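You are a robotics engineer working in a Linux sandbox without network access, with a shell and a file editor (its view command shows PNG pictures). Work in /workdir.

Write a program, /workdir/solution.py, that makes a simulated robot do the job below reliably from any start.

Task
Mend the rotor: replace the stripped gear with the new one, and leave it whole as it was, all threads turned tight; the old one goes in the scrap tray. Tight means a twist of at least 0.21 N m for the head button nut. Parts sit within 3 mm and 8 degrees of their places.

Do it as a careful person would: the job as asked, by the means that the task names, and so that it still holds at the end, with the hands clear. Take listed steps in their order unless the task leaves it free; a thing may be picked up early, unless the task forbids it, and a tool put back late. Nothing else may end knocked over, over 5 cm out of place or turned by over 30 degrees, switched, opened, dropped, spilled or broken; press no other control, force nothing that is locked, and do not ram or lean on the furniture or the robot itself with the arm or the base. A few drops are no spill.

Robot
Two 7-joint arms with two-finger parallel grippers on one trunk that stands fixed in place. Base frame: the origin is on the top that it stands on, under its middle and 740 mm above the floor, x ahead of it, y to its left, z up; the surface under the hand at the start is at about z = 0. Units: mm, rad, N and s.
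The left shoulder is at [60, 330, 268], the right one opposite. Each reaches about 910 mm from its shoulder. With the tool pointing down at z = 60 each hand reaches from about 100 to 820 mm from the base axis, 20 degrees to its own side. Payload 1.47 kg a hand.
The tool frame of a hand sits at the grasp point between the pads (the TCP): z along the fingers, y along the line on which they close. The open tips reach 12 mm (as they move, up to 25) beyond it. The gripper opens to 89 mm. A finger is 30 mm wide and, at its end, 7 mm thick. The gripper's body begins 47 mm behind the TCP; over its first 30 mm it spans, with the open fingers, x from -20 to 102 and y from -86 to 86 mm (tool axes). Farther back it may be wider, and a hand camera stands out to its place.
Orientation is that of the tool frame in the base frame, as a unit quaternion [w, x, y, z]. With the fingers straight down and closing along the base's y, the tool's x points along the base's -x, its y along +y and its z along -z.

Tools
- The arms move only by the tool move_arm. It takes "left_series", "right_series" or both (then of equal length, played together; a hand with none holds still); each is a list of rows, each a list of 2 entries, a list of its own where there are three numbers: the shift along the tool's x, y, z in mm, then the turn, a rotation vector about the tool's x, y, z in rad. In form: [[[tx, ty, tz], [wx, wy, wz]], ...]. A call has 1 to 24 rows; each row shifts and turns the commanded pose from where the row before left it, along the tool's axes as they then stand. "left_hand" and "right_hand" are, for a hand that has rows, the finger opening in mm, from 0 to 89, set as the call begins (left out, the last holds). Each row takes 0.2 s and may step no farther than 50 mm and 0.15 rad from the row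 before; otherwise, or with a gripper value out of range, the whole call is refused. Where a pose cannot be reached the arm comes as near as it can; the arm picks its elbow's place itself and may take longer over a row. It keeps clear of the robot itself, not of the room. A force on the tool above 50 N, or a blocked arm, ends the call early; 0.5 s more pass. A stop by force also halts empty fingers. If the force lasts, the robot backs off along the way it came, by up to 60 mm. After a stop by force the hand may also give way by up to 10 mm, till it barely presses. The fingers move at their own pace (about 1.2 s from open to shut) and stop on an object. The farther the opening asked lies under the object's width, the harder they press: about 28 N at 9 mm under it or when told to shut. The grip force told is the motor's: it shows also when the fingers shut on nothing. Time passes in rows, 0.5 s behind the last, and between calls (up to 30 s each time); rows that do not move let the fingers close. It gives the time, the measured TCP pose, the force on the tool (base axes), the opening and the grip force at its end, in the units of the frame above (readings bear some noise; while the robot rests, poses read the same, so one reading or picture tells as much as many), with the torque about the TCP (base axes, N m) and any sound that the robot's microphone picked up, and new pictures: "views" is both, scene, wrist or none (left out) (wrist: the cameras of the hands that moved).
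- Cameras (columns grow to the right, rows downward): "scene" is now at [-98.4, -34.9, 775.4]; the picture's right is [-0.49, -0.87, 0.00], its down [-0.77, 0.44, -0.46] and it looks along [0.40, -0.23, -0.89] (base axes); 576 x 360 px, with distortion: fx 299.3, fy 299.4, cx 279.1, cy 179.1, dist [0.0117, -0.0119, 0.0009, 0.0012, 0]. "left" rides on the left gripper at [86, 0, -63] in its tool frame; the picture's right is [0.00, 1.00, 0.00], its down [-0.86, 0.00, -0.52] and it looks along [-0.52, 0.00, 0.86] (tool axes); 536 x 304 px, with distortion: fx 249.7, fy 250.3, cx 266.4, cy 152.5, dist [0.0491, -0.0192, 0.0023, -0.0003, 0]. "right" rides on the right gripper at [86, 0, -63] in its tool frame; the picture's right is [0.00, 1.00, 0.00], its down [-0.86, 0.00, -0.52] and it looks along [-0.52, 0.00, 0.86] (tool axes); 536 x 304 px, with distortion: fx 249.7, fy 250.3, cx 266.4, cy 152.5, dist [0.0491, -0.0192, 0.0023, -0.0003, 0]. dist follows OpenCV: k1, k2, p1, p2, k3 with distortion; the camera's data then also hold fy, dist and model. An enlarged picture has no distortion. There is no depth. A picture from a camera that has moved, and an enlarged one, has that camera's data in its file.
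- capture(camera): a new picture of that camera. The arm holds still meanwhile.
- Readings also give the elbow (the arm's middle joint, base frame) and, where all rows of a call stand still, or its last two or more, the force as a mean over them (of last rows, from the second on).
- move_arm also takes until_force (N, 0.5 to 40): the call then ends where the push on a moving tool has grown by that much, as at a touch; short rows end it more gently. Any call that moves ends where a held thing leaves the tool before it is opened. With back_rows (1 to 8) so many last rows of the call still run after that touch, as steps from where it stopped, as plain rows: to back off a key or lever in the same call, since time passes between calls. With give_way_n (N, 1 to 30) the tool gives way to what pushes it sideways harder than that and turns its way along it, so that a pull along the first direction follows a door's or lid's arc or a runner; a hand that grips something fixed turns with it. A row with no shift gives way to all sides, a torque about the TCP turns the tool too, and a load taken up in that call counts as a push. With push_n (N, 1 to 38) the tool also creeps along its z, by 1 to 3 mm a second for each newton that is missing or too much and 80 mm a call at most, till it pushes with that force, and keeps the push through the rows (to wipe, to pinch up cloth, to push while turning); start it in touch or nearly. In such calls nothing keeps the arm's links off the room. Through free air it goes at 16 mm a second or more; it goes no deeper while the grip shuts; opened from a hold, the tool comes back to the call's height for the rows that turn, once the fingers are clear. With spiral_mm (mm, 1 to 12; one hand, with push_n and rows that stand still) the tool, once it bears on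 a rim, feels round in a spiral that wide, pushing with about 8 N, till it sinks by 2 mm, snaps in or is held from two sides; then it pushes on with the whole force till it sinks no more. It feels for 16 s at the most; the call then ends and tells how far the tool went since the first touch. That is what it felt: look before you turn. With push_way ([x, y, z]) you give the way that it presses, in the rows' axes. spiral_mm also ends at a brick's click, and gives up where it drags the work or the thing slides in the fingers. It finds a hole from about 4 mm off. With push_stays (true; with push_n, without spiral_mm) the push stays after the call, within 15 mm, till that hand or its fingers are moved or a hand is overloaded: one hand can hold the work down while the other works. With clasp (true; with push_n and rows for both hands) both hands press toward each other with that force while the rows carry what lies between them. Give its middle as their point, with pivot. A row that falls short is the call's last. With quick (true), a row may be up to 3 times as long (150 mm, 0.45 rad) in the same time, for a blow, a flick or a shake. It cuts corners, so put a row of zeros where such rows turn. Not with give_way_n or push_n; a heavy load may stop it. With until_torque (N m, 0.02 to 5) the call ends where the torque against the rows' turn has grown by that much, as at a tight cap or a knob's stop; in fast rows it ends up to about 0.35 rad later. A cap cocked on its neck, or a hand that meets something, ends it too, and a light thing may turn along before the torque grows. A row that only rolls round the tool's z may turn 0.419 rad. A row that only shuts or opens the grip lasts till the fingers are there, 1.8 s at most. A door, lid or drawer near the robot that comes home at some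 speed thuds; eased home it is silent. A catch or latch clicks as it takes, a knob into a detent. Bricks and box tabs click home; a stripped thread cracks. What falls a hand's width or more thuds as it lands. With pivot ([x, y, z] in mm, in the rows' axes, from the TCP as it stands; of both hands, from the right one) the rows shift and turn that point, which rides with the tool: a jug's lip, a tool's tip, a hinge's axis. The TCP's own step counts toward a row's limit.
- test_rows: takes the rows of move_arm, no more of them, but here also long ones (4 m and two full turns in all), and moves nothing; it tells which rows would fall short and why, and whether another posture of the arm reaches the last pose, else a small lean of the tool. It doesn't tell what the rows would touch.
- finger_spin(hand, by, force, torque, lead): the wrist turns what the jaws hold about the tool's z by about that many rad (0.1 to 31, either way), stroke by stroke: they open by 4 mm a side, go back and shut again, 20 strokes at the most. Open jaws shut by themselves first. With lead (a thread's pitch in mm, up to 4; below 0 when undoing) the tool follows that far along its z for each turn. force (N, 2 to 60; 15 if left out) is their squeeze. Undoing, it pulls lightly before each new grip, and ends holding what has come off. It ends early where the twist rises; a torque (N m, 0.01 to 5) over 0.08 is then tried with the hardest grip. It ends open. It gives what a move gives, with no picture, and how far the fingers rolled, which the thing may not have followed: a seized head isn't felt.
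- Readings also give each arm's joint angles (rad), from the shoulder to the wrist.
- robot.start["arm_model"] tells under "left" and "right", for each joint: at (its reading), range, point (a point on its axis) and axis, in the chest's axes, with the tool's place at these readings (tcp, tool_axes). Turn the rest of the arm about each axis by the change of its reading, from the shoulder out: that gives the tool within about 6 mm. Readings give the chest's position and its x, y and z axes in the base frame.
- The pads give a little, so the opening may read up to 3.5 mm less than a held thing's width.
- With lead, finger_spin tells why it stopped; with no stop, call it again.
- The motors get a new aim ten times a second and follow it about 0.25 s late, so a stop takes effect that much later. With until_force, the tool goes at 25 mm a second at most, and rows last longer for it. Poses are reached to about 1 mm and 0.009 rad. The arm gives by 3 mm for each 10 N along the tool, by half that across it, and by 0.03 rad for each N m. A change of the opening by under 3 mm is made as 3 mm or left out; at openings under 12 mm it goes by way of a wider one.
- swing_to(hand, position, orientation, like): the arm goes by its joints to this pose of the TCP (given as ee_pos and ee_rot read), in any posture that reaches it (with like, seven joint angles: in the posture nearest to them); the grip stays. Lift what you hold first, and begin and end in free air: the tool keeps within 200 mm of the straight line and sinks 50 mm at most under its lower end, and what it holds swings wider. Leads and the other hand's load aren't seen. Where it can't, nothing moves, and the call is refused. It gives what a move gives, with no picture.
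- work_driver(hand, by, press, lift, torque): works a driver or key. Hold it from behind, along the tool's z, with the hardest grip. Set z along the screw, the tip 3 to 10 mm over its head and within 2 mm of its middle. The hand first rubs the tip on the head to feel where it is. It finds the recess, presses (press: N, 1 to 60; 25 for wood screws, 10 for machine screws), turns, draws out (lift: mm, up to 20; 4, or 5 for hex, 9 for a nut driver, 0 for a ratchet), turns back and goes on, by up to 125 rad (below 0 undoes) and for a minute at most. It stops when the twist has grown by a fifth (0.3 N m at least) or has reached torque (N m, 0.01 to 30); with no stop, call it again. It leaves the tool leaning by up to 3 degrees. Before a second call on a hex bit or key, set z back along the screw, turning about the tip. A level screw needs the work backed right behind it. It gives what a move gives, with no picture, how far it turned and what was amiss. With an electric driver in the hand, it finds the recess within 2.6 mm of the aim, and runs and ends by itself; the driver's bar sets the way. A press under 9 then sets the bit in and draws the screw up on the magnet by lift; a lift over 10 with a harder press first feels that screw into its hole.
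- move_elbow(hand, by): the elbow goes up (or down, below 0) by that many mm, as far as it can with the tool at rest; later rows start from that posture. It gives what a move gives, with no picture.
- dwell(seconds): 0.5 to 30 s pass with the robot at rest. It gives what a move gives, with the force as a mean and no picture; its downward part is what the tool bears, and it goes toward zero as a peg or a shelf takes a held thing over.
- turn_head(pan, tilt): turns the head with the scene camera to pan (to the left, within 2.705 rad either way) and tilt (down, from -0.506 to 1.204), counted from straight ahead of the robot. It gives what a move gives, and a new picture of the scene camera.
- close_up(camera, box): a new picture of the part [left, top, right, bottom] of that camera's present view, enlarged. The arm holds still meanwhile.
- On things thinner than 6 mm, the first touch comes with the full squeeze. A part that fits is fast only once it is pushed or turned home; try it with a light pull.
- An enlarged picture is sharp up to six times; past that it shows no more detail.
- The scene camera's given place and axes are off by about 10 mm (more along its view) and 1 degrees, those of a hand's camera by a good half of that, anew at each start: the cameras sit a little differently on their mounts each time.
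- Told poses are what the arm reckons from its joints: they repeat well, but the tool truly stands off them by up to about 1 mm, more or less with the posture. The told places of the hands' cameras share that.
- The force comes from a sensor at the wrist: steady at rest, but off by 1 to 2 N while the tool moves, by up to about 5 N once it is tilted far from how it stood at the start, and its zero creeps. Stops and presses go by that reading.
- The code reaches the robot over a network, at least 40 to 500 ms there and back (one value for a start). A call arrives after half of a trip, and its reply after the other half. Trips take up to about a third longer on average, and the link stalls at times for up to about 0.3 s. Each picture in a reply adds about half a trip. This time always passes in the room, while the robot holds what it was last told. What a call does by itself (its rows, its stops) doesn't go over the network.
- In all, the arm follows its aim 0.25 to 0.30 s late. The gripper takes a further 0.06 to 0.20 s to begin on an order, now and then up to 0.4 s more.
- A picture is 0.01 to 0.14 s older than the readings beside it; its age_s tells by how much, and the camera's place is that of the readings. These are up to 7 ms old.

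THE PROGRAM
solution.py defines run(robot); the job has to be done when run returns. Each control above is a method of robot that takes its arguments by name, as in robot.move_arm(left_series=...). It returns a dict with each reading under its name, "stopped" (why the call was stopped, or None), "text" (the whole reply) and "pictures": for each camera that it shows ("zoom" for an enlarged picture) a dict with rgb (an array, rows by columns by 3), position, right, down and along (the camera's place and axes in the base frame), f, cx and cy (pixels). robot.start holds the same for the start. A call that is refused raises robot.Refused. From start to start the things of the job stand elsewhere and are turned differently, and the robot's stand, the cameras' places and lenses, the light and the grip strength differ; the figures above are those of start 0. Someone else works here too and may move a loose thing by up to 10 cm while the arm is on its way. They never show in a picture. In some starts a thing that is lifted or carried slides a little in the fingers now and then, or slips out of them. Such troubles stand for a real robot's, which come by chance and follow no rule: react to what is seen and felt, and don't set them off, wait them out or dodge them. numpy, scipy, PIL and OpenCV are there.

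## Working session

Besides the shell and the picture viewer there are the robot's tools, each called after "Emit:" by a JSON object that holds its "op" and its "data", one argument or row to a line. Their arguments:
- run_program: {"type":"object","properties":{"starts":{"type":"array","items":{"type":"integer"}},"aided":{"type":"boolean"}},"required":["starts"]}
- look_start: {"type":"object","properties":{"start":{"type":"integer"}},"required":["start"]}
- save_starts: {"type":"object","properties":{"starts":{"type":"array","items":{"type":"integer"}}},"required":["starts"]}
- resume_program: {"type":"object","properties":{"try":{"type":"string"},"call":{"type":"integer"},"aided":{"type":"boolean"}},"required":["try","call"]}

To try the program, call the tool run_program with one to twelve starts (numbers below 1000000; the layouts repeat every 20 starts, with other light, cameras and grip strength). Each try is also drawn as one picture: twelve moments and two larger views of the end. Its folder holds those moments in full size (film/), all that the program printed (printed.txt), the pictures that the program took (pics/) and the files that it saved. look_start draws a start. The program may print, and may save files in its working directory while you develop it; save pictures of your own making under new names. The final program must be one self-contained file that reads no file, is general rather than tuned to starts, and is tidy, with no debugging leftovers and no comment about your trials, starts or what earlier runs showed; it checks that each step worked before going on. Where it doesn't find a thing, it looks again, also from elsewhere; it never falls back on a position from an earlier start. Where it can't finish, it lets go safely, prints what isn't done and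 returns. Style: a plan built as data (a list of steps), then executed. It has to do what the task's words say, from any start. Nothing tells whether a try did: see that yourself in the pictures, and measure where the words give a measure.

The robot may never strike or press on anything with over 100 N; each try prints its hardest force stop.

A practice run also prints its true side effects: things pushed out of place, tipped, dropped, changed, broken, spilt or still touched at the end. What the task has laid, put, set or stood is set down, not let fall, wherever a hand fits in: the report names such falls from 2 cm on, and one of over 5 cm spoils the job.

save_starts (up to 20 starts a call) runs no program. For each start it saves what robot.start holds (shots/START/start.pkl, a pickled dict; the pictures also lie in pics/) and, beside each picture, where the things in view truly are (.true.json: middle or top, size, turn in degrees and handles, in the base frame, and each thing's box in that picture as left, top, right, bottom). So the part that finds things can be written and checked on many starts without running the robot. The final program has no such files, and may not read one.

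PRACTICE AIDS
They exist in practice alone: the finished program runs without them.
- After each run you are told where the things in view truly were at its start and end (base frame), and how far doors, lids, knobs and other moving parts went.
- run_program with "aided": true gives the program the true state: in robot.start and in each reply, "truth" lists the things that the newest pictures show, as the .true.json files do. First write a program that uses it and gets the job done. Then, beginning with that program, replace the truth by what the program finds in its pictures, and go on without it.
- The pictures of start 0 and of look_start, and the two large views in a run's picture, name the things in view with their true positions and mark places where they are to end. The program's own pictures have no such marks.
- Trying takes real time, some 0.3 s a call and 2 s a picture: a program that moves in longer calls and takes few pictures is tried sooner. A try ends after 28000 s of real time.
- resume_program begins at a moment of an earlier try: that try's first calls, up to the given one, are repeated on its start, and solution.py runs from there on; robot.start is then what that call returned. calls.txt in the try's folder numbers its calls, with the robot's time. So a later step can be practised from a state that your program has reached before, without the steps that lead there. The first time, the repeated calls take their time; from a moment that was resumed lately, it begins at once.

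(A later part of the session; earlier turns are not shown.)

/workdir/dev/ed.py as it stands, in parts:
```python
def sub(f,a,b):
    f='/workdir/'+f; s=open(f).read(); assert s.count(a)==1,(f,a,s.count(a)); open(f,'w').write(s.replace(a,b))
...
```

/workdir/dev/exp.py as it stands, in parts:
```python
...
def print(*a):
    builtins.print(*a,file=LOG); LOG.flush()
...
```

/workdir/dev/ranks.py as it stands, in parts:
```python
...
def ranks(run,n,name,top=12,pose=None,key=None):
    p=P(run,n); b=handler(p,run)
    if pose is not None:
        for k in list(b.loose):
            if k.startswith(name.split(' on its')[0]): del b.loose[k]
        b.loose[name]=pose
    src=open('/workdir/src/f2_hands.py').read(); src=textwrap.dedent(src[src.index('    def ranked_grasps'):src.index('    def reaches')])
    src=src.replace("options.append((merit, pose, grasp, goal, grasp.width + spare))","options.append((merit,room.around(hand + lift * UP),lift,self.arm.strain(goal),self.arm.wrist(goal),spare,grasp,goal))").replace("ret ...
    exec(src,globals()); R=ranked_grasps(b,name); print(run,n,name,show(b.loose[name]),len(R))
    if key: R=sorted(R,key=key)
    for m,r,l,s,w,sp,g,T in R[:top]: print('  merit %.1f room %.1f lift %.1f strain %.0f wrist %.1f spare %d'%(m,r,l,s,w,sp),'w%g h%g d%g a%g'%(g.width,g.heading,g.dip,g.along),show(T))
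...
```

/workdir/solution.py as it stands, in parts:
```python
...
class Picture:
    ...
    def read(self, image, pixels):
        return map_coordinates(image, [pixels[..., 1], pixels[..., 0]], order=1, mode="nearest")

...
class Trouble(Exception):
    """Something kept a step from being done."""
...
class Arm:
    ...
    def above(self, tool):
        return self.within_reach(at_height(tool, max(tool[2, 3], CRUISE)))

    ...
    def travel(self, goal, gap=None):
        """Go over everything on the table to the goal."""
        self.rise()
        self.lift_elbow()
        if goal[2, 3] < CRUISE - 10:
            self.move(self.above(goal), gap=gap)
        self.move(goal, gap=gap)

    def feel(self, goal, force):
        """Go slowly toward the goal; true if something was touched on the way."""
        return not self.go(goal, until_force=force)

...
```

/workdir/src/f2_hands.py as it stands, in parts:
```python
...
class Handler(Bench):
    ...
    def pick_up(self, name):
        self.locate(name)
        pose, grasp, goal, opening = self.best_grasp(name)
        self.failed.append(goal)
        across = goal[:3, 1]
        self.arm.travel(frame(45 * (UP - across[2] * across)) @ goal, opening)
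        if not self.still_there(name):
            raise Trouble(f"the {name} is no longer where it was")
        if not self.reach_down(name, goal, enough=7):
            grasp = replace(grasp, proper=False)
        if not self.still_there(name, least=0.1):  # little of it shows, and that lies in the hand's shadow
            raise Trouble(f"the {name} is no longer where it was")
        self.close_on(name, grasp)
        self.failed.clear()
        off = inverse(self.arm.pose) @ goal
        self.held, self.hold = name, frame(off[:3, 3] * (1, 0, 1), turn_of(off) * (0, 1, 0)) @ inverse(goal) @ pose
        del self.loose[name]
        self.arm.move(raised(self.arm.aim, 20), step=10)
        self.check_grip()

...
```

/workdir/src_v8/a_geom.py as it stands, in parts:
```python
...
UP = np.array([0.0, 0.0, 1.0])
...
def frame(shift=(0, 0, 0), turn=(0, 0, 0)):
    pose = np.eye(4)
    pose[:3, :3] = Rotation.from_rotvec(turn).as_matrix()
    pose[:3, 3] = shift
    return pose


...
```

```bash
cd /workdir; n=$(grep -n "STOP.*stopped in row 4" runs/058_start151/log.txt | head -1 | cut -d: -f1); grep -n "force on the tool passed" runs/058_start151/log.txt | head -1 | cut -c1-60; n=$(grep -n "force on the tool passed" runs/058_start151/log.txt | head -1 | cut -d: -f1); sed -n "$((n-10)),$((n+2))p" runs/058_start151/log.txt | sed 's/^ *//; s/  */ /g' | cut -c1-200; grep -E "< best_grasp|until_force.: 5\}" runs/058_start151/log.txt | sed 's/^ *//; s/  */ /g' | cut -c1-140
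```

```text
653:   #151 t818.3 move_ n4 d[ 74.3   0.  118.9] w[ 0.  0. -
fit 1s/2p agree 0.75 d[ 1.4 -0.5 0.4] w[-2.7 -7.9 0.2] -> [ 314.5 -67.1 27.6 -179.8 14. ]
fit 1s/2p agree 0.45 d[-1. 1.1 0.3] w[0. 0. 0.] -> [ 315.6 -68.2 24. -179.8 0. ]
< settled ([ 315.6 -68.2 23.7 -179.8 0. ],0.45) 
< locate [ 315.6 -68.2 23.7 -179.8 0. ] err [-0.4 -1.2 -1.3] -0.0
> best_grasp collar
#148 t810.3 test_rows cpu1.3
< best_grasp ([315.6 -68.2 23.7 60.2 0. ],G21,[310.5 -65.3 54.8 150.2 148. ],29.0) 
#149 t813.4 move_ n1 d[0 0 0] w[0 0 0] {'hand': 'right','by': 200} p[313.6,-27.0,235.8] F[-0.2,0.1,0.1] Mz0.0 gap29.3/0.1 q[1.2,-0.4,-0.4,2.4,0.0,1.0,-0.8] 
! right hand out of reach, approached as far as the arm can: row 1
#150 t816.5 move_ n12 d[-29.9 -21.8 -0.4] w[-0.16 -0.75 -0.89] {'right_hand': 29.0} p[310.6,-65.5,240.2] F[0.8,0.4,-0.5] Mz-0.05 gap29.3/0.0 q[1.3,-0.4,-0.2,2.4,-0.7,1.2,-1.2] 
#151 t818.3 move_ n4 d[ 74.3 0. 118.9] w[ 0. 0. -0.] {'right_hand': 29.0} p[310.8,-65.9,111.7] F[0.1,0.2,-0.6] Mz-0.03 gap29.7/0.3 q[1.3,-0.1,-0.2,2.6,-0.8,0.9,-1.0] STOP stopped in row 4 (right hand)
! stops so far: 1, the hardest at 50 N
RAISED Trouble('stopped in row 4 (right hand): the force on the tool passed its limit at 50 N (the readings are from after the stop); the commanded pose is now the measured one')
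< best_grasp ([314.7 -68.7 23.7 -18.1 0. ],G21,[316.5 -63.1 54.8 71.9 148. ],35.0) 
#37 t617.9 move_ n2 d[23.8 0. 38.2] w[-0. 0. -0.] {'until_force': 5} p[316.1,-62.5,86.4] F[-0.6,0.0,-0.7] Mz-0.05 gap35.6/0.4 q[1.1,0.3,-0.2
< best_grasp ([315. -68.1 23.7 -0.6 0. ],G21,[315.1 -62.3 54.8 89.4 148. ],35.0) 
#78 t686.0 move_ n2 d[23.8 0. 38.8] w[ 0. -0. -0.] {'until_force': 5} p[314.1,-61.0,100.3] F[-2.1,2.0,0.2] Mz-0.09 gap35.6/1.1 q[1.4,0.2,-0.
< best_grasp ([315.5 -68.5 23.7 -73.5 0. ],G21,[321.1 -66.9 54.8 16.5 148. ],29.0) 
#116 t755.3 move_ n1 d[23.8 0. 38.2] w[-0. 0. 0.] {'until_force': 5} p[321.6,-66.3,66.1] F[0.2,1.7,0.7] Mz-0.02 gap29.3/0.0 q[0.8,0.3,-0.1,2
< best_grasp ([315.6 -68.2 23.7 60.2 0. ],G21,[310.5 -65.3 54.8 150.2 148. ],29.0) 
< best_grasp ([ 316.6 -69.3 23.7 -120. 0. ],G21x,[314.6 -72.8 55.3 60. 152. ],35.0) 
#190 t885.9 move_ n2 d[-22.1 -0.2 39.8] w[0. 0. 0.] {'until_force': 5} p[316.4,-71.7,99.8] F[0.3,3.9,2.1] Mz-0.03 gap35.2/0.0 q[1.2,-0.3,-0.
< best_grasp ([316.3 -69.5 23.7 -44.2 0. ],G21,[320.4 -65.3 54.8 45.8 148. ],29.0) 
#228 t953.5 move_ n1 d[23.8 0. 38.2] w[-0. 0. -0.] {'until_force': 5} p[321.6,-64.1,64.8] F[0.4,1.6,0.5] Mz-0.03 gap29.3/0.3 q[0.8,0.4,0.0,2
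< best_grasp ([ 316.2 -68.8 23.7 -134.3 0. ],G21x,[316.2 -68.8 52.1 45.7 180. ],29.0) 
#264 t1018.3 move_ n1 d[ 0. 0. 45.] w[ 0. -0. -0.] {'until_force': 5} p[316.6,-67.8,52.5] F[-0.1,0.0,0.1] Mz0.0 gap29.3/0.1 q[1.0,0.0,-0.2,2
```

```bash
cd /workdir && python3 - <<'E'
import sys; sys.path.insert(0,'dev')
from ed import *
sub('src/f2_hands.py','''        self.arm.travel(frame(45 * (UP - across[2] * across)) @ goal, opening)
''','''        ready = frame(45 * (UP - across[2] * across)) @ goal
        self.arm.travel(self.arm.above(ready), opening)
        if self.arm.feel(ready, 6):
            raise Trouble(f"the way to the {name} is blocked")
''')
E
./build.sh && awk 'length>120' solution.py; grep -n -i "start [0-9]\|trial\|debug\|pickle\|open(\|truth\|sleep" solution.py; cat src/a_geom.py; python3 - <<'E'
import ast,re
s=open('/workdir/solution.py').read(); t=ast.parse(s)
names=set()
for n in ast.walk(t):
    if isinstance(n,(ast.FunctionDef,ast.ClassDef)): names.add(n.name)
    elif isinstance(n,(ast.Import,ast.ImportFrom)): names|={a.asname or a.name for a in n.names}
for n in t.body:
    if isinstance(n,ast.Assign):
        for x in ast.walk(n.targets[0]):
            if isinstance(x,ast.Name): names.add(x.id)
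print('used once:',[n for n in names if len(re.findall(r'\b'+n+r'\b',s))<2])
E
```

```text
1727 solution.py
"""Mend the rotor: strip the mast, scrap the old gear, fit the new one and rebuild the stack.

The right arm does the work and sees with its own camera. Lengths are in mm, angles in rad,
poses are 4 x 4 matrices in the base frame. A thing's own frame lies in the middle of its foot.
"""
from contextlib import suppress
from dataclasses import dataclass, replace
from functools import cached_property
from itertools import cycle, product

import cv2
import numpy as np
from scipy.ndimage import distance_transform_edt, map_coordinates, maximum_filter1d
from scipy.spatial import ConvexHull
from scipy.spatial.transform import Rotation

UP = np.array([0.0, 0.0, 1.0])


# ---------------------------------------------------------------- geometry

def frame(shift=(0, 0, 0), turn=(0, 0, 0)):
    pose = np.eye(4)
    pose[:3, :3] = Rotation.from_rotvec(turn).as_matrix()
    pose[:3, 3] = shift
    return pose


def upright(x, y, z, yaw=0.0):
    return frame((x, y, z), (0, 0, yaw))


def carry(pose, points):
    return np.asarray(points) @ pose[:3, :3].T + pose[:3, 3]


def inverse(pose):
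    return np.linalg.inv(pose)


def raised(pose, height):
    return frame(height * UP) @ pose


def turned(pose, yaw):
    return pose @ upright(0, 0, 0, yaw)


def at_height(pose, z):
    return raised(pose, z - pose[2, 3])


def turn_of(pose):
    return Rotation.from_matrix(pose[:3, :3]).as_rotvec()


def yaw_of(pose):
    return np.arctan2(pose[1, 0], pose[0, 0])


def lean_of(pose):
    return np.arccos(np.clip(pose[2, 2], -1, 1))


def wrap(angle, period=2 * np.pi):
    return (angle + period / 2) % period - period / 2


def yaw_between(pose, goal, period=2 * np.pi):
    """The least turn that makes a thing which repeats after period (0: a round one) look as at the goal."""
    return wrap(yaw_of(goal) - yaw_of(pose), period) if period else 0.0


def turned_like(pose, goal, period):
    """The pose that looks the same as this one and has the yaw nearest to the goal's."""
    return turned(pose, yaw_of(goal) - yaw_of(pose) - yaw_between(pose, goal, period))


def distance(a, b):
    return np.linalg.norm(a[:3, 3] - b[:3, 3])


def alike(a, b):
    return distance(a, b) < 6 and np.linalg.norm(turn_of(inverse(a) @ b)) < 0.3


def pointing_down(heading, dip=0.0):
    """Tool axes with the camera looking along heading; dip lowers the camera's side."""
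    return frame(turn=(0, 0, heading)) @ frame(turn=(0, np.pi - dip, 0))


def heading_of(tool):
    return np.arctan2(-tool[0, 1], tool[1, 1])


used once: []
```

```bash
cd /workdir && grep -l Traceback runs/0[3-9]*/printed.txt; cp -r src src_v9; cp solution.py solution_v9.py; md5sum solution.py
```

```text
44a0c525c6e624f43b5d339df7aaa325  solution.py
```

Emit:
{"op": "run_program", "data": {
  "starts": [200,201,202,203,204,205,206,207,208,209,210,211]
}}

```text
start 200: the program ran to its end; ended at 1004 s after 479 calls; force stops 0; side effects: none; picture: runs/059_start200/film.png
truly, at the start (base frame, mm): mast stand middle [282.0, -247.0, 88.0], turned -72.0 degrees; tail drive gear middle [282.0, -247.0, 39.0], turned -72.0 degrees; new gear middle [198.0, -52.0, 20.0], turned -43.0 degrees; bearing bridge middle [294.0, -243.0, 96.0], turned -72.0 degrees; swashplate middle [294.0, -244.0, 105.0], turned -72.0 degrees; swash driver middle [282.0, -247.0, 124.0], turned -72.0 degrees; rotor hub middle [282.0, -247.0, 145.0], turned -72.0 degrees; head button nut middle [282.0, -247.0, 163.0], turned -72.0 degrees; stripped gear middle [282.0, -247.0, 54.0], turned -72.0 degrees; scrap top [317.0, -430.0, 13.0], turned -90.0 degrees; scrap tray middle [317.0, -430.0, 22.0], turned -90.0 degrees; rotor leaflet middle [553.0, -145.0, 133.0], turned -93.0 degrees
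truly, at the end (base frame, mm): mast stand middle [282.0, -248.0, 88.0], turned -72.0 degrees; tail drive gear middle [282.0, -248.0, 39.0], turned -72.0 degrees; new gear middle [282.0, -248.0, 54.0], turned -71.0 degrees; bearing bridge middle [294.0, -244.0, 96.0], turned -72.0 degrees; swashplate middle [294.0, -244.0, 105.0], turned -72.0 degrees; swash driver middle [282.0, -247.0, 124.0], turned -72.0 degrees; rotor hub middle [283.0, -247.0, 145.0], turned -72.0 degrees; head button nut middle [282.0, -248.0, 163.0], turned 28.0 degrees; stripped gear middle [316.0, -430.0, 24.0], turned -135.0 degrees; scrap top [317.0, -430.0, 13.0], turned -90.0 degrees; scrap tray middle [317.0, -430.0, 22.0], turned -90.0 degrees; grey kit board middle [287.0, -170.0, 11.0], turned -90.0 degrees; rotor leaflet middle [553.0, -145.0, 133.0], turned -93.0 degrees
mount driver: the driver is no longer where it was
The nut is tight at 0.36 N m.
The rotor is mended.

start 201: the program ran to its end; ended at 841 s after 435 calls; force stops 0; side effects: none; picture: runs/059_start201/film.png
truly, at the start (base frame, mm): mast stand middle [301.0, -149.0, 88.0], turned -146.0 degrees; tail drive gear middle [301.0, -149.0, 39.0], turned -146.0 degrees; new gear middle [131.0, 58.0, 18.0], turned 106.0 degrees; bearing bridge middle [308.0, -159.0, 96.0], turned -146.0 degrees; swashplate middle [308.0, -159.0, 105.0], turned -146.0 degrees; swash driver middle [301.0, -149.0, 124.0], turned -146.0 degrees; rotor hub middle [301.0, -149.0, 145.0], turned -146.0 degrees; head button nut middle [301.0, -149.0, 163.0], turned -146.0 degrees; stripped gear middle [301.0, -149.0, 54.0], turned -146.0 degrees; scrap top [314.0, -401.0, 13.0], turned -90.0 degrees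; scrap tray middle [314.0, -401.0, 22.0], turned -90.0 degrees; rotor leaflet middle [548.0, -120.0, 133.0], turned -92.0 degrees; grey kit board middle [286.0, -141.0, 11.0], turned -90.0 degrees
truly, at the end (base frame, mm): mast stand middle [302.0, -148.0, 88.0], turned -146.0 degrees; tail drive gear middle [302.0, -148.0, 39.0], turned -146.0 degrees; new gear middle [302.0, -148.0, 54.0], turned -146.0 degrees; bearing bridge middle [309.0, -159.0, 96.0], turned -146.0 degrees; swashplate middle [309.0, -158.0, 105.0], turned -147.0 degrees; swash driver middle [302.0, -148.0, 124.0], turned -146.0 degrees; rotor hub middle [302.0, -148.0, 145.0], turned -146.0 degrees; head button nut middle [302.0, -148.0, 163.0], turned -43.0 degrees; stripped gear middle [314.0, -399.0, 24.0], turned 45.0 degrees; scrap top [314.0, -401.0, 13.0], turned -90.0 degrees; scrap tray middle [314.0, -401.0, 22.0], turned -90.0 degrees; grey kit board middle [286.0, -141.0, 11.0], turned -90.0 degrees; rotor leaflet middle [548.0, -120.0, 133.0], turned -92.0 degrees
The nut is tight at 0.31 N m.
The rotor is mended.

start 202: the program ran to its end; ended at 1006 s after 493 calls; force stops 0; side effects: none; picture: runs/059_start202/film.png
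truly, at the start (base frame, mm): mast stand middle [270.0, -166.0, 88.0], turned -87.0 degrees; tail drive gear middle [270.0, -166.0, 39.0], turned -87.0 degrees; new gear middle [171.0, -7.0, 20.0], turned -94.0 degrees; bearing bridge middle [282.0, -165.0, 96.0], turned -87.0 degrees; swashplate middle [282.0, -165.0, 105.0], turned -87.0 degrees; swash driver middle [270.0, -166.0, 124.0], turned -87.0 degrees; rotor hub middle [270.0, -166.0, 145.0], turned -87.0 degrees; head button nut middle [270.0, -166.0, 163.0], turned -87.0 degrees; stripped gear middle [270.0, -166.0, 54.0], turned -87.0 degrees; scrap top [320.0, -400.0, 13.0], turned -90.0 degrees; rotor leaflet middle [554.0, -130.0, 133.0], turned -91.0 degrees; grey kit board middle [290.0, -140.0, 11.0], turned -90.0 degrees; scrap tray middle [320.0, -400.0, 22.0], turned -90.0 degrees
truly, at the end (base frame, mm): mast stand middle [270.0, -166.0, 88.0], turned -87.0 degrees; tail drive gear middle [270.0, -166.0, 39.0], turned -87.0 degrees; new gear middle [270.0, -166.0, 54.0], turned -148.0 degrees; bearing bridge middle [283.0, -166.0, 96.0], turned -87.0 degrees; swashplate middle [282.0, -165.0, 105.0], turned -87.0 degrees; swash driver middle [270.0, -166.0, 124.0], turned -87.0 degrees; rotor hub middle [270.0, -166.0, 145.0], turned -87.0 degrees; head button nut middle [270.0, -166.0, 163.0], turned 13.0 degrees; stripped gear middle [320.0, -400.0, 24.0], turned -135.0 degrees; scrap top [320.0, -400.0, 13.0], turned -90.0 degrees; scrap tray middle [320.0, -400.0, 22.0], turned -90.0 degrees; rotor leaflet middle [554.0, -130.0, 133.0], turned -91.0 degrees; grey kit board middle [290.0, -140.0, 11.0], turned -90.0 degrees
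mount collar: the collar is no longer where it was
The nut is tight at 0.33 N m.
The rotor is mended.

start 203: the program ran to its end; ended at 1086 s after 460 calls; force stops 0; side effects: none; picture: runs/059_start203/film.png
truly, at the start (base frame, mm): mast stand middle [268.0, -181.0, 88.0], turned -75.0 degrees; tail drive gear middle [268.0, -181.0, 39.0], turned -75.0 degrees; new gear middle [154.0, 25.0, 20.0], turned 33.0 degrees; bearing bridge middle [280.0, -177.0, 96.0], turned -75.0 degrees; swashplate middle [279.0, -178.0, 105.0], turned -75.0 degrees; swash driver middle [268.0, -181.0, 124.0], turned -75.0 degrees; rotor hub middle [268.0, -181.0, 145.0], turned -75.0 degrees; head button nut middle [268.0, -181.0, 163.0], turned -75.0 degrees; stripped gear middle [268.0, -181.0, 54.0], turned -75.0 degrees; scrap top [320.0, -400.0, 13.0], turned -90.0 degrees; rotor leaflet middle [555.0, -123.0, 133.0], turned -91.0 degrees; grey kit board middle [290.0, -140.0, 11.0], turned -90.0 degrees; scrap tray middle [320.0, -400.0, 22.0], turned -90.0 degrees
truly, at the end (base frame, mm): mast stand middle [268.0, -181.0, 88.0], turned -75.0 degrees; tail drive gear middle [268.0, -181.0, 39.0], turned -75.0 degrees; new gear middle [268.0, -181.0, 54.0], turned -15.0 degrees; bearing bridge middle [280.0, -177.0, 96.0], turned -75.0 degrees; swashplate middle [279.0, -177.0, 105.0], turned -75.0 degrees; swash driver middle [268.0, -180.0, 124.0], turned -75.0 degrees; rotor hub middle [268.0, -180.0, 145.0], turned -75.0 degrees; head button nut middle [268.0, -181.0, 163.0], turned -18.0 degrees; stripped gear middle [319.0, -399.0, 24.0], turned -135.0 degrees; scrap top [320.0, -400.0, 13.0], turned -90.0 degrees; scrap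 tray middle [320.0, -400.0, 22.0], turned -90.0 degrees; rotor leaflet middle [555.0, -123.0, 133.0], turned -91.0 degrees; grey kit board middle [290.0, -140.0, 11.0], turned -90.0 degrees
The nut is tight at 0.32 N m.
The rotor is mended.

start 204: the program ran to its end; ended at 1025 s after 486 calls; force stops 0; side effects: none; picture: runs/059_start204/film.png
truly, at the start (base frame, mm): mast stand middle [270.0, -135.0, 88.0], turned -94.0 degrees; tail drive gear middle [270.0, -135.0, 39.0], turned -94.0 degrees; new gear middle [168.0, 109.0, 20.0], turned -160.0 degrees; bearing bridge middle [282.0, -135.0, 96.0], turned -94.0 degrees; swashplate middle [282.0, -135.0, 105.0], turned -94.0 degrees; swash driver middle [270.0, -135.0, 124.0], turned -94.0 degrees; rotor hub middle [270.0, -135.0, 145.0], turned -94.0 degrees; head button nut middle [270.0, -135.0, 163.0], turned -94.0 degrees; stripped gear middle [270.0, -135.0, 54.0], turned -94.0 degrees; scrap top [320.0, -350.0, 13.0], turned -90.0 degrees; scrap tray middle [320.0, -350.0, 22.0], turned -90.0 degrees; rotor leaflet middle [556.0, -68.0, 133.0], turned -88.0 degrees; grey kit board middle [290.0, -90.0, 11.0], turned -90.0 degrees
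truly, at the end (base frame, mm): mast stand middle [270.0, -135.0, 88.0], turned -94.0 degrees; tail drive gear middle [270.0, -135.0, 39.0], turned -94.0 degrees; new gear middle [270.0, -135.0, 54.0], turned 145.0 degrees; bearing bridge middle [282.0, -135.0, 96.0], turned -94.0 degrees; swashplate middle [282.0, -136.0, 105.0], turned -94.0 degrees; swash driver middle [270.0, -135.0, 124.0], turned -94.0 degrees; rotor hub middle [270.0, -134.0, 145.0], turned -94.0 degrees; head button nut middle [270.0, -135.0, 163.0], turned 126.0 degrees; stripped gear middle [320.0, -350.0, 24.0], turned -135.0 degrees; scrap top [320.0, -350.0, 13.0], turned -90.0 degrees; scrap tray middle [320.0, -350.0, 22.0], turned -90.0 degrees; grey kit board middle [290.0, -90.0, 11.0], turned -90.0 degrees; rotor leaflet middle [556.0, -68.0, 133.0], turned -88.0 degrees; field tray middle [95.0, 580.0, 15.0], turned 0.0 degrees
set_aside nut: stopped in row 14 (right hand): the held thing left the tool; the commanded pose is now the measured one
The nut is tight at 0.30 N m.
The rotor is mended.

start 205: the program ran to its end; ended at 883 s after 448 calls; force stops 0; side effects: none; picture: runs/059_start205/film.png
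truly, at the start (base frame, mm): mast stand middle [271.0, -179.0, 88.0], turned -74.0 degrees; tail drive gear middle [271.0, -179.0, 39.0], turned -74.0 degrees; new gear middle [149.0, 24.0, 20.0], turned 99.0 degrees; bearing bridge middle [283.0, -175.0, 96.0], turned -74.0 degrees; swashplate middle [282.0, -175.0, 105.0], turned -74.0 degrees; swash driver middle [271.0, -179.0, 124.0], turned -74.0 degrees; rotor hub middle [271.0, -179.0, 145.0], turned -74.0 degrees; head button nut middle [271.0, -179.0, 163.0], turned -74.0 degrees; stripped gear middle [271.0, -179.0, 54.0], turned -74.0 degrees; scrap top [315.0, -402.0, 13.0], turned -89.0 degrees; rotor leaflet middle [544.0, -122.0, 133.0], turned -91.0 degrees; scrap tray middle [315.0, -402.0, 22.0], turned -89.0 degrees; grey kit board middle [280.0, -143.0, 11.0], turned -89.0 degrees
truly, at the end (base frame, mm): mast stand middle [271.0, -178.0, 88.0], turned -74.0 degrees; tail drive gear middle [271.0, -178.0, 39.0], turned -74.0 degrees; new gear middle [271.0, -178.0, 54.0], turned 46.0 degrees; bearing bridge middle [283.0, -175.0, 96.0], turned -74.0 degrees; swashplate middle [283.0, -175.0, 105.0], turned -74.0 degrees; swash driver middle [270.0, -178.0, 124.0], turned -74.0 degrees; rotor hub middle [271.0, -178.0, 145.0], turned -74.0 degrees; head button nut middle [271.0, -178.0, 163.0], turned 26.0 degrees; stripped gear middle [315.0, -401.0, 24.0], turned -134.0 degrees; scrap top [315.0, -402.0, 13.0], turned -89.0 degrees; scrap tray middle [315.0, -402.0, 22.0], turned -89.0 degrees; rotor leaflet middle [544.0, -122.0, 133.0], turned -91.0 degrees; grey kit board middle [280.0, -142.0, 11.0], turned -89.0 degrees
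The nut is tight at 0.30 N m.
The rotor is mended.

start 206: the program ran to its end; ended at 903 s after 451 calls; force stops 0; side effects: none; picture: runs/059_start206/film.png
truly, at the start (base frame, mm): mast stand middle [304.0, -150.0, 88.0], turned -94.0 degrees; tail drive gear middle [304.0, -150.0, 39.0], turned -94.0 degrees; new gear middle [144.0, 58.0, 19.0], turned 94.0 degrees; bearing bridge middle [316.0, -151.0, 96.0], turned -94.0 degrees; swashplate middle [316.0, -151.0, 105.0], turned -94.0 degrees; swash driver middle [304.0, -150.0, 124.0], turned -94.0 degrees; rotor hub middle [304.0, -150.0, 145.0], turned -94.0 degrees; head button nut middle [304.0, -150.0, 163.0], turned -94.0 degrees; stripped gear middle [304.0, -150.0, 54.0], turned -94.0 degrees; scrap top [320.0, -400.0, 13.0], turned -90.0 degrees; rotor leaflet middle [554.0, -221.0, 133.0], turned -88.0 degrees; scrap tray middle [320.0, -400.0, 22.0], turned -90.0 degrees; grey kit board middle [290.0, -140.0, 11.0], turned -90.0 degrees
truly, at the end (base frame, mm): mast stand middle [304.0, -150.0, 88.0], turned -94.0 degrees; tail drive gear middle [304.0, -150.0, 39.0], turned -94.0 degrees; new gear middle [304.0, -150.0, 54.0], turned 86.0 degrees; bearing bridge middle [316.0, -151.0, 96.0], turned -95.0 degrees; swashplate middle [316.0, -151.0, 105.0], turned -94.0 degrees; swash driver middle [304.0, -150.0, 124.0], turned -95.0 degrees; rotor hub middle [304.0, -149.0, 145.0], turned -95.0 degrees; head button nut middle [304.0, -150.0, 163.0], turned 12.0 degrees; stripped gear middle [319.0, -400.0, 24.0], turned -135.0 degrees; scrap top [320.0, -400.0, 13.0], turned -90.0 degrees; scrap tray middle [320.0, -400.0, 22.0], turned -90.0 degrees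; rotor leaflet middle [554.0, -221.0, 133.0], turned -88.0 degrees; grey kit board middle [290.0, -140.0, 11.0], turned -90.0 degrees
The nut is tight at 0.30 N m.
The rotor is mended.

start 207: the program ran to its end; ended at 993 s after 475 calls; force stops 0; side effects: none; picture: runs/059_start207/film.png
truly, at the start (base frame, mm): mast stand middle [299.0, -160.0, 88.0], turned -128.0 degrees; tail drive gear middle [299.0, -160.0, 39.0], turned -128.0 degrees; new gear middle [139.0, 61.0, 19.0], turned 12.0 degrees; bearing bridge middle [308.0, -168.0, 96.0], turned -128.0 degrees; swashplate middle [308.0, -167.0, 105.0], turned -128.0 degrees; swash driver middle [299.0, -160.0, 124.0], turned -128.0 degrees; rotor hub middle [299.0, -160.0, 145.0], turned -128.0 degrees; head button nut middle [299.0, -160.0, 163.0], turned -128.0 degrees; stripped gear middle [299.0, -160.0, 54.0], turned -128.0 degrees; scrap top [314.0, -419.0, 13.0], turned -90.0 degrees; rotor leaflet middle [540.0, -159.0, 133.0], turned -91.0 degrees; grey kit board middle [284.0, -159.0, 11.0], turned -90.0 degrees; scrap tray middle [314.0, -419.0, 22.0], turned -90.0 degrees
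truly, at the end (base frame, mm): mast stand middle [299.0, -159.0, 88.0], turned -128.0 degrees; tail drive gear middle [299.0, -159.0, 39.0], turned -128.0 degrees; new gear middle [299.0, -159.0, 54.0], turned -68.0 degrees; bearing bridge middle [309.0, -167.0, 96.0], turned -128.0 degrees; swashplate middle [308.0, -167.0, 105.0], turned -129.0 degrees; swash driver middle [299.0, -159.0, 124.0], turned -129.0 degrees; rotor hub middle [299.0, -159.0, 145.0], turned -129.0 degrees; head button nut middle [299.0, -159.0, 163.0], turned -40.0 degrees; stripped gear middle [314.0, -418.0, 24.0], turned -135.0 degrees; scrap top [314.0, -418.0, 13.0], turned -90.0 degrees; scrap tray middle [314.0, -418.0, 22.0], turned -90.0 degrees; rotor leaflet middle [540.0, -159.0, 133.0], turned -91.0 degrees; grey kit board middle [284.0, -158.0, 11.0], turned -90.0 degrees
mount driver: the driver is no longer where it was
The nut is tight at 0.34 N m.
The rotor is mended.

start 208: the program ran to its end; ended at 903 s after 444 calls; force stops 0; side effects: none; picture: runs/059_start208/film.png
truly, at the start (base frame, mm): mast stand middle [259.0, -170.0, 88.0], turned -98.0 degrees; tail drive gear middle [259.0, -170.0, 39.0], turned -98.0 degrees; new gear middle [147.0, 46.0, 20.0], turned 144.0 degrees; bearing bridge middle [271.0, -172.0, 96.0], turned -98.0 degrees; swashplate middle [271.0, -171.0, 105.0], turned -98.0 degrees; swash driver middle [259.0, -170.0, 124.0], turned -98.0 degrees; rotor hub middle [259.0, -170.0, 145.0], turned -98.0 degrees; head button nut middle [259.0, -170.0, 163.0], turned -98.0 degrees; stripped gear middle [259.0, -170.0, 54.0], turned -98.0 degrees; scrap top [320.0, -400.0, 13.0], turned -90.0 degrees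; rotor leaflet middle [544.0, -51.0, 133.0], turned -89.0 degrees; grey kit board middle [290.0, -140.0, 11.0], turned -90.0 degrees; scrap tray middle [320.0, -400.0, 22.0], turned -90.0 degrees
truly, at the end (base frame, mm): mast stand middle [259.0, -169.0, 88.0], turned -97.0 degrees; tail drive gear middle [259.0, -169.0, 39.0], turned -97.0 degrees; new gear middle [259.0, -169.0, 54.0], turned 143.0 degrees; bearing bridge middle [271.0, -171.0, 96.0], turned -97.0 degrees; swashplate middle [271.0, -171.0, 105.0], turned -97.0 degrees; swash driver middle [258.0, -169.0, 124.0], turned -98.0 degrees; rotor hub middle [259.0, -169.0, 145.0], turned -97.0 degrees; head button nut middle [259.0, -169.0, 163.0], turned 4.0 degrees; stripped gear middle [319.0, -399.0, 24.0], turned -135.0 degrees; scrap top [320.0, -400.0, 13.0], turned -90.0 degrees; scrap tray middle [320.0, -400.0, 22.0], turned -90.0 degrees; grey kit board middle [290.0, -140.0, 11.0], turned -90.0 degrees; rotor leaflet middle [544.0, -51.0, 133.0], turned -89.0 degrees
The nut is tight at 0.31 N m.
The rotor is mended.

start 209: the program ran to its end; ended at 875 s after 443 calls; force stops 0; side effects: none; picture: runs/059_start209/film.png
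truly, at the start (base frame, mm): mast stand middle [294.0, -157.0, 88.0], turned -76.0 degrees; tail drive gear middle [294.0, -157.0, 39.0], turned -76.0 degrees; new gear middle [144.0, 51.0, 20.0], turned -123.0 degrees; bearing bridge middle [306.0, -154.0, 96.0], turned -76.0 degrees; swashplate middle [305.0, -154.0, 105.0], turned -76.0 degrees; swash driver middle [294.0, -157.0, 124.0], turned -76.0 degrees; rotor hub middle [294.0, -157.0, 145.0], turned -76.0 degrees; head button nut middle [294.0, -157.0, 163.0], turned -76.0 degrees; stripped gear middle [294.0, -157.0, 54.0], turned -76.0 degrees; scrap top [311.0, -402.0, 13.0], turned -90.0 degrees; scrap tray middle [311.0, -402.0, 22.0], turned -90.0 degrees; grey kit board middle [282.0, -142.0, 11.0], turned -90.0 degrees; rotor leaflet middle [550.0, -193.0, 133.0], turned -90.0 degrees
truly, at the end (base frame, mm): mast stand middle [294.0, -157.0, 88.0], turned -76.0 degrees; tail drive gear middle [294.0, -157.0, 39.0], turned -76.0 degrees; new gear middle [294.0, -157.0, 54.0], turned -136.0 degrees; bearing bridge middle [306.0, -155.0, 96.0], turned -76.0 degrees; swashplate middle [305.0, -155.0, 105.0], turned -77.0 degrees; swash driver middle [294.0, -157.0, 124.0], turned -76.0 degrees; rotor hub middle [294.0, -157.0, 145.0], turned -76.0 degrees; head button nut middle [294.0, -157.0, 163.0], turned 23.0 degrees; stripped gear middle [311.0, -401.0, 24.0], turned -135.0 degrees; scrap top [311.0, -402.0, 13.0], turned -90.0 degrees; scrap tray middle [311.0, -402.0, 22.0], turned -90.0 degrees; rotor leaflet middle [550.0, -193.0, 133.0], turned -90.0 degrees; grey kit board middle [282.0, -142.0, 11.0], turned -90.0 degrees
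The nut is tight at 0.30 N m.
The rotor is mended.

start 210: the program ran to its end; ended at 813 s after 431 calls; force stops 0; side effects: none; picture: runs/059_start210/film.png
truly, at the start (base frame, mm): mast stand middle [255.0, -191.0, 88.0], turned -67.0 degrees; tail drive gear middle [255.0, -191.0, 39.0], turned -67.0 degrees; new gear middle [148.0, 47.0, 20.0], turned -170.0 degrees; bearing bridge middle [266.0, -186.0, 96.0], turned -67.0 degrees; swashplate middle [266.0, -186.0, 105.0], turned -67.0 degrees; swash driver middle [255.0, -191.0, 124.0], turned -67.0 degrees; rotor hub middle [255.0, -191.0, 145.0], turned -67.0 degrees; head button nut middle [255.0, -191.0, 163.0], turned -67.0 degrees; stripped gear middle [255.0, -191.0, 54.0], turned -67.0 degrees; scrap top [320.0, -400.0, 13.0], turned -90.0 degrees; rotor leaflet middle [558.0, -115.0, 133.0], turned -86.0 degrees; grey kit board middle [290.0, -140.0, 11.0], turned -90.0 degrees; scrap tray middle [320.0, -400.0, 22.0], turned -90.0 degrees
truly, at the end (base frame, mm): mast stand middle [254.0, -190.0, 88.0], turned -67.0 degrees; tail drive gear middle [254.0, -190.0, 39.0], turned -67.0 degrees; new gear middle [254.0, -190.0, 54.0], turned 173.0 degrees; bearing bridge middle [266.0, -185.0, 96.0], turned -67.0 degrees; swashplate middle [265.0, -186.0, 105.0], turned -67.0 degrees; swash driver middle [254.0, -190.0, 124.0], turned -67.0 degrees; rotor hub middle [254.0, -190.0, 145.0], turned -67.0 degrees; head button nut middle [254.0, -190.0, 163.0], turned 46.0 degrees; stripped gear middle [319.0, -400.0, 24.0], turned -135.0 degrees; scrap top [320.0, -400.0, 13.0], turned -90.0 degrees; scrap tray middle [320.0, -400.0, 22.0], turned -90.0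 degrees; grey kit board middle [290.0, -140.0, 11.0], turned -90.0 degrees; rotor leaflet middle [558.0, -115.0, 133.0], turned -86.0 degrees
The nut is tight at 0.32 N m.
The rotor is mended.

start 211: the program ran to its end; ended at 918 s after 443 calls; force stops 0; side effects: none; picture: runs/059_start211/film.png
truly, at the start (base frame, mm): mast stand middle [305.0, -140.0, 88.0], turned -85.0 degrees; tail drive gear middle [305.0, -140.0, 39.0], turned -85.0 degrees; new gear middle [140.0, 61.0, 19.0], turned 170.0 degrees; bearing bridge middle [317.0, -139.0, 96.0], turned -85.0 degrees; swashplate middle [317.0, -139.0, 105.0], turned -85.0 degrees; swash driver middle [305.0, -140.0, 124.0], turned -85.0 degrees; rotor hub middle [305.0, -140.0, 145.0], turned -85.0 degrees; head button nut middle [305.0, -140.0, 163.0], turned -85.0 degrees; stripped gear middle [305.0, -140.0, 54.0], turned -85.0 degrees; scrap top [320.0, -400.0, 13.0], turned -90.0 degrees; rotor leaflet middle [557.0, -134.0, 133.0], turned -90.0 degrees; scrap tray middle [320.0, -400.0, 22.0], turned -90.0 degrees; grey kit board middle [290.0, -140.0, 11.0], turned -90.0 degrees
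truly, at the end (base frame, mm): mast stand middle [305.0, -140.0, 88.0], turned -86.0 degrees; tail drive gear middle [305.0, -140.0, 39.0], turned -85.0 degrees; new gear middle [305.0, -140.0, 54.0], turned 155.0 degrees; bearing bridge middle [317.0, -139.0, 96.0], turned -86.0 degrees; swashplate middle [316.0, -139.0, 105.0], turned -86.0 degrees; swash driver middle [305.0, -140.0, 124.0], turned -86.0 degrees; rotor hub middle [305.0, -139.0, 145.0], turned -86.0 degrees; head button nut middle [305.0, -140.0, 163.0], turned 16.0 degrees; stripped gear middle [320.0, -400.0, 24.0], turned -135.0 degrees; scrap top [320.0, -400.0, 13.0], turned -90.0 degrees; scrap tray middle [320.0, -400.0, 22.0], turned -90.0 degrees; rotor leaflet middle [557.0, -134.0, 133.0], turned -90.0 degrees; grey kit board middle [290.0, -140.0, 11.0], turned -90.0 degrees
The nut is tight at 0.35 N m.
The rotor is mended.
```

View /workdir/runs/059_start204/film.png

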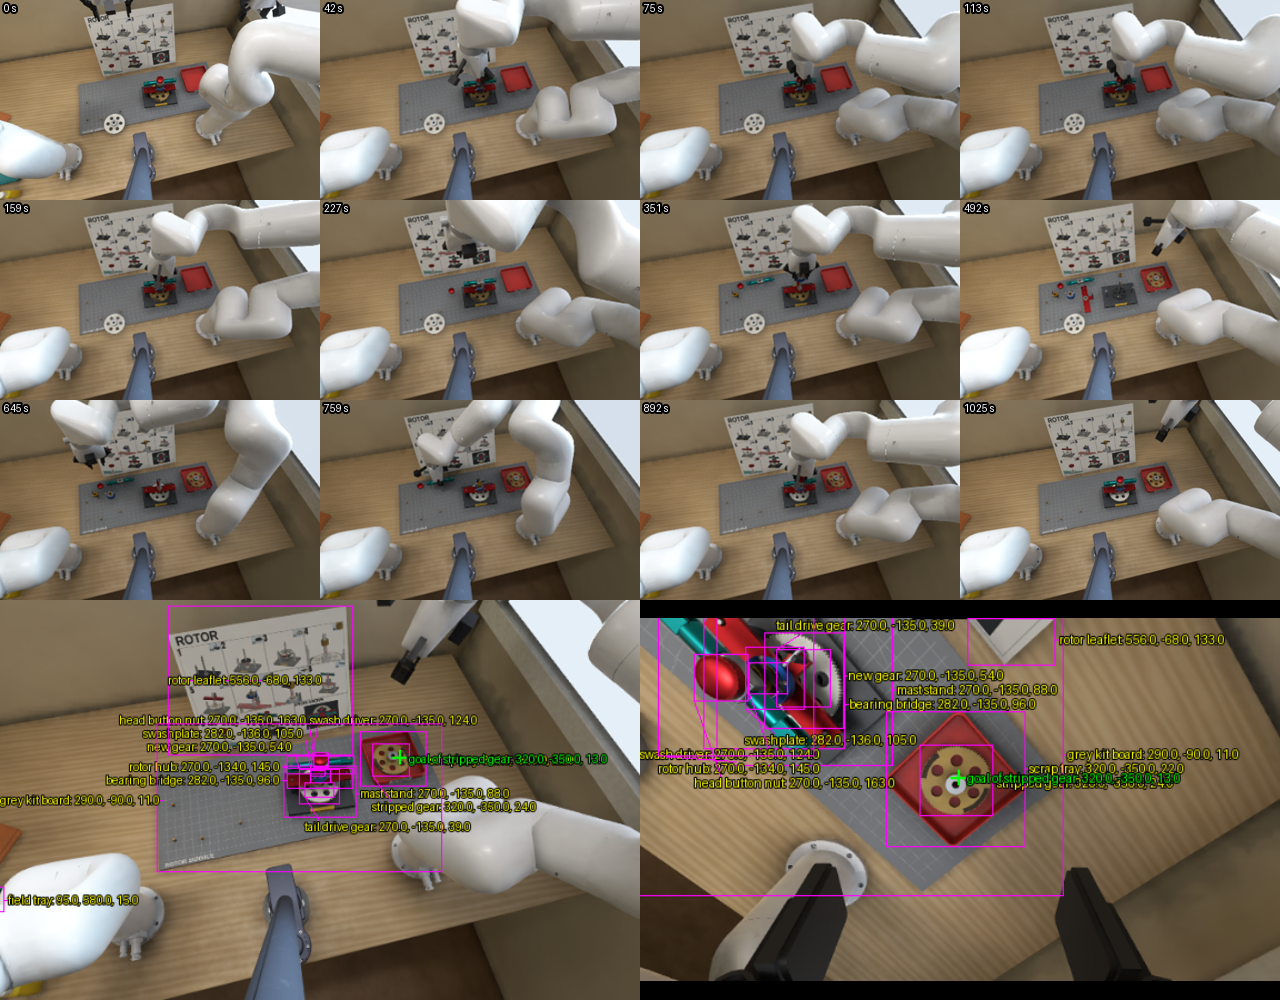

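```bash
cd /workdir; md5sum solution.py solution_v9.py; wc -l solution.py; python3 -c "import ast;ast.parse(open('solution.py').read());print('ok')"
```

```text
44a0c525c6e624f43b5d339df7aaa325  solution.py
44a0c525c6e624f43b5d339df7aaa325  solution_v9.py
1727 solution.py
ok
```

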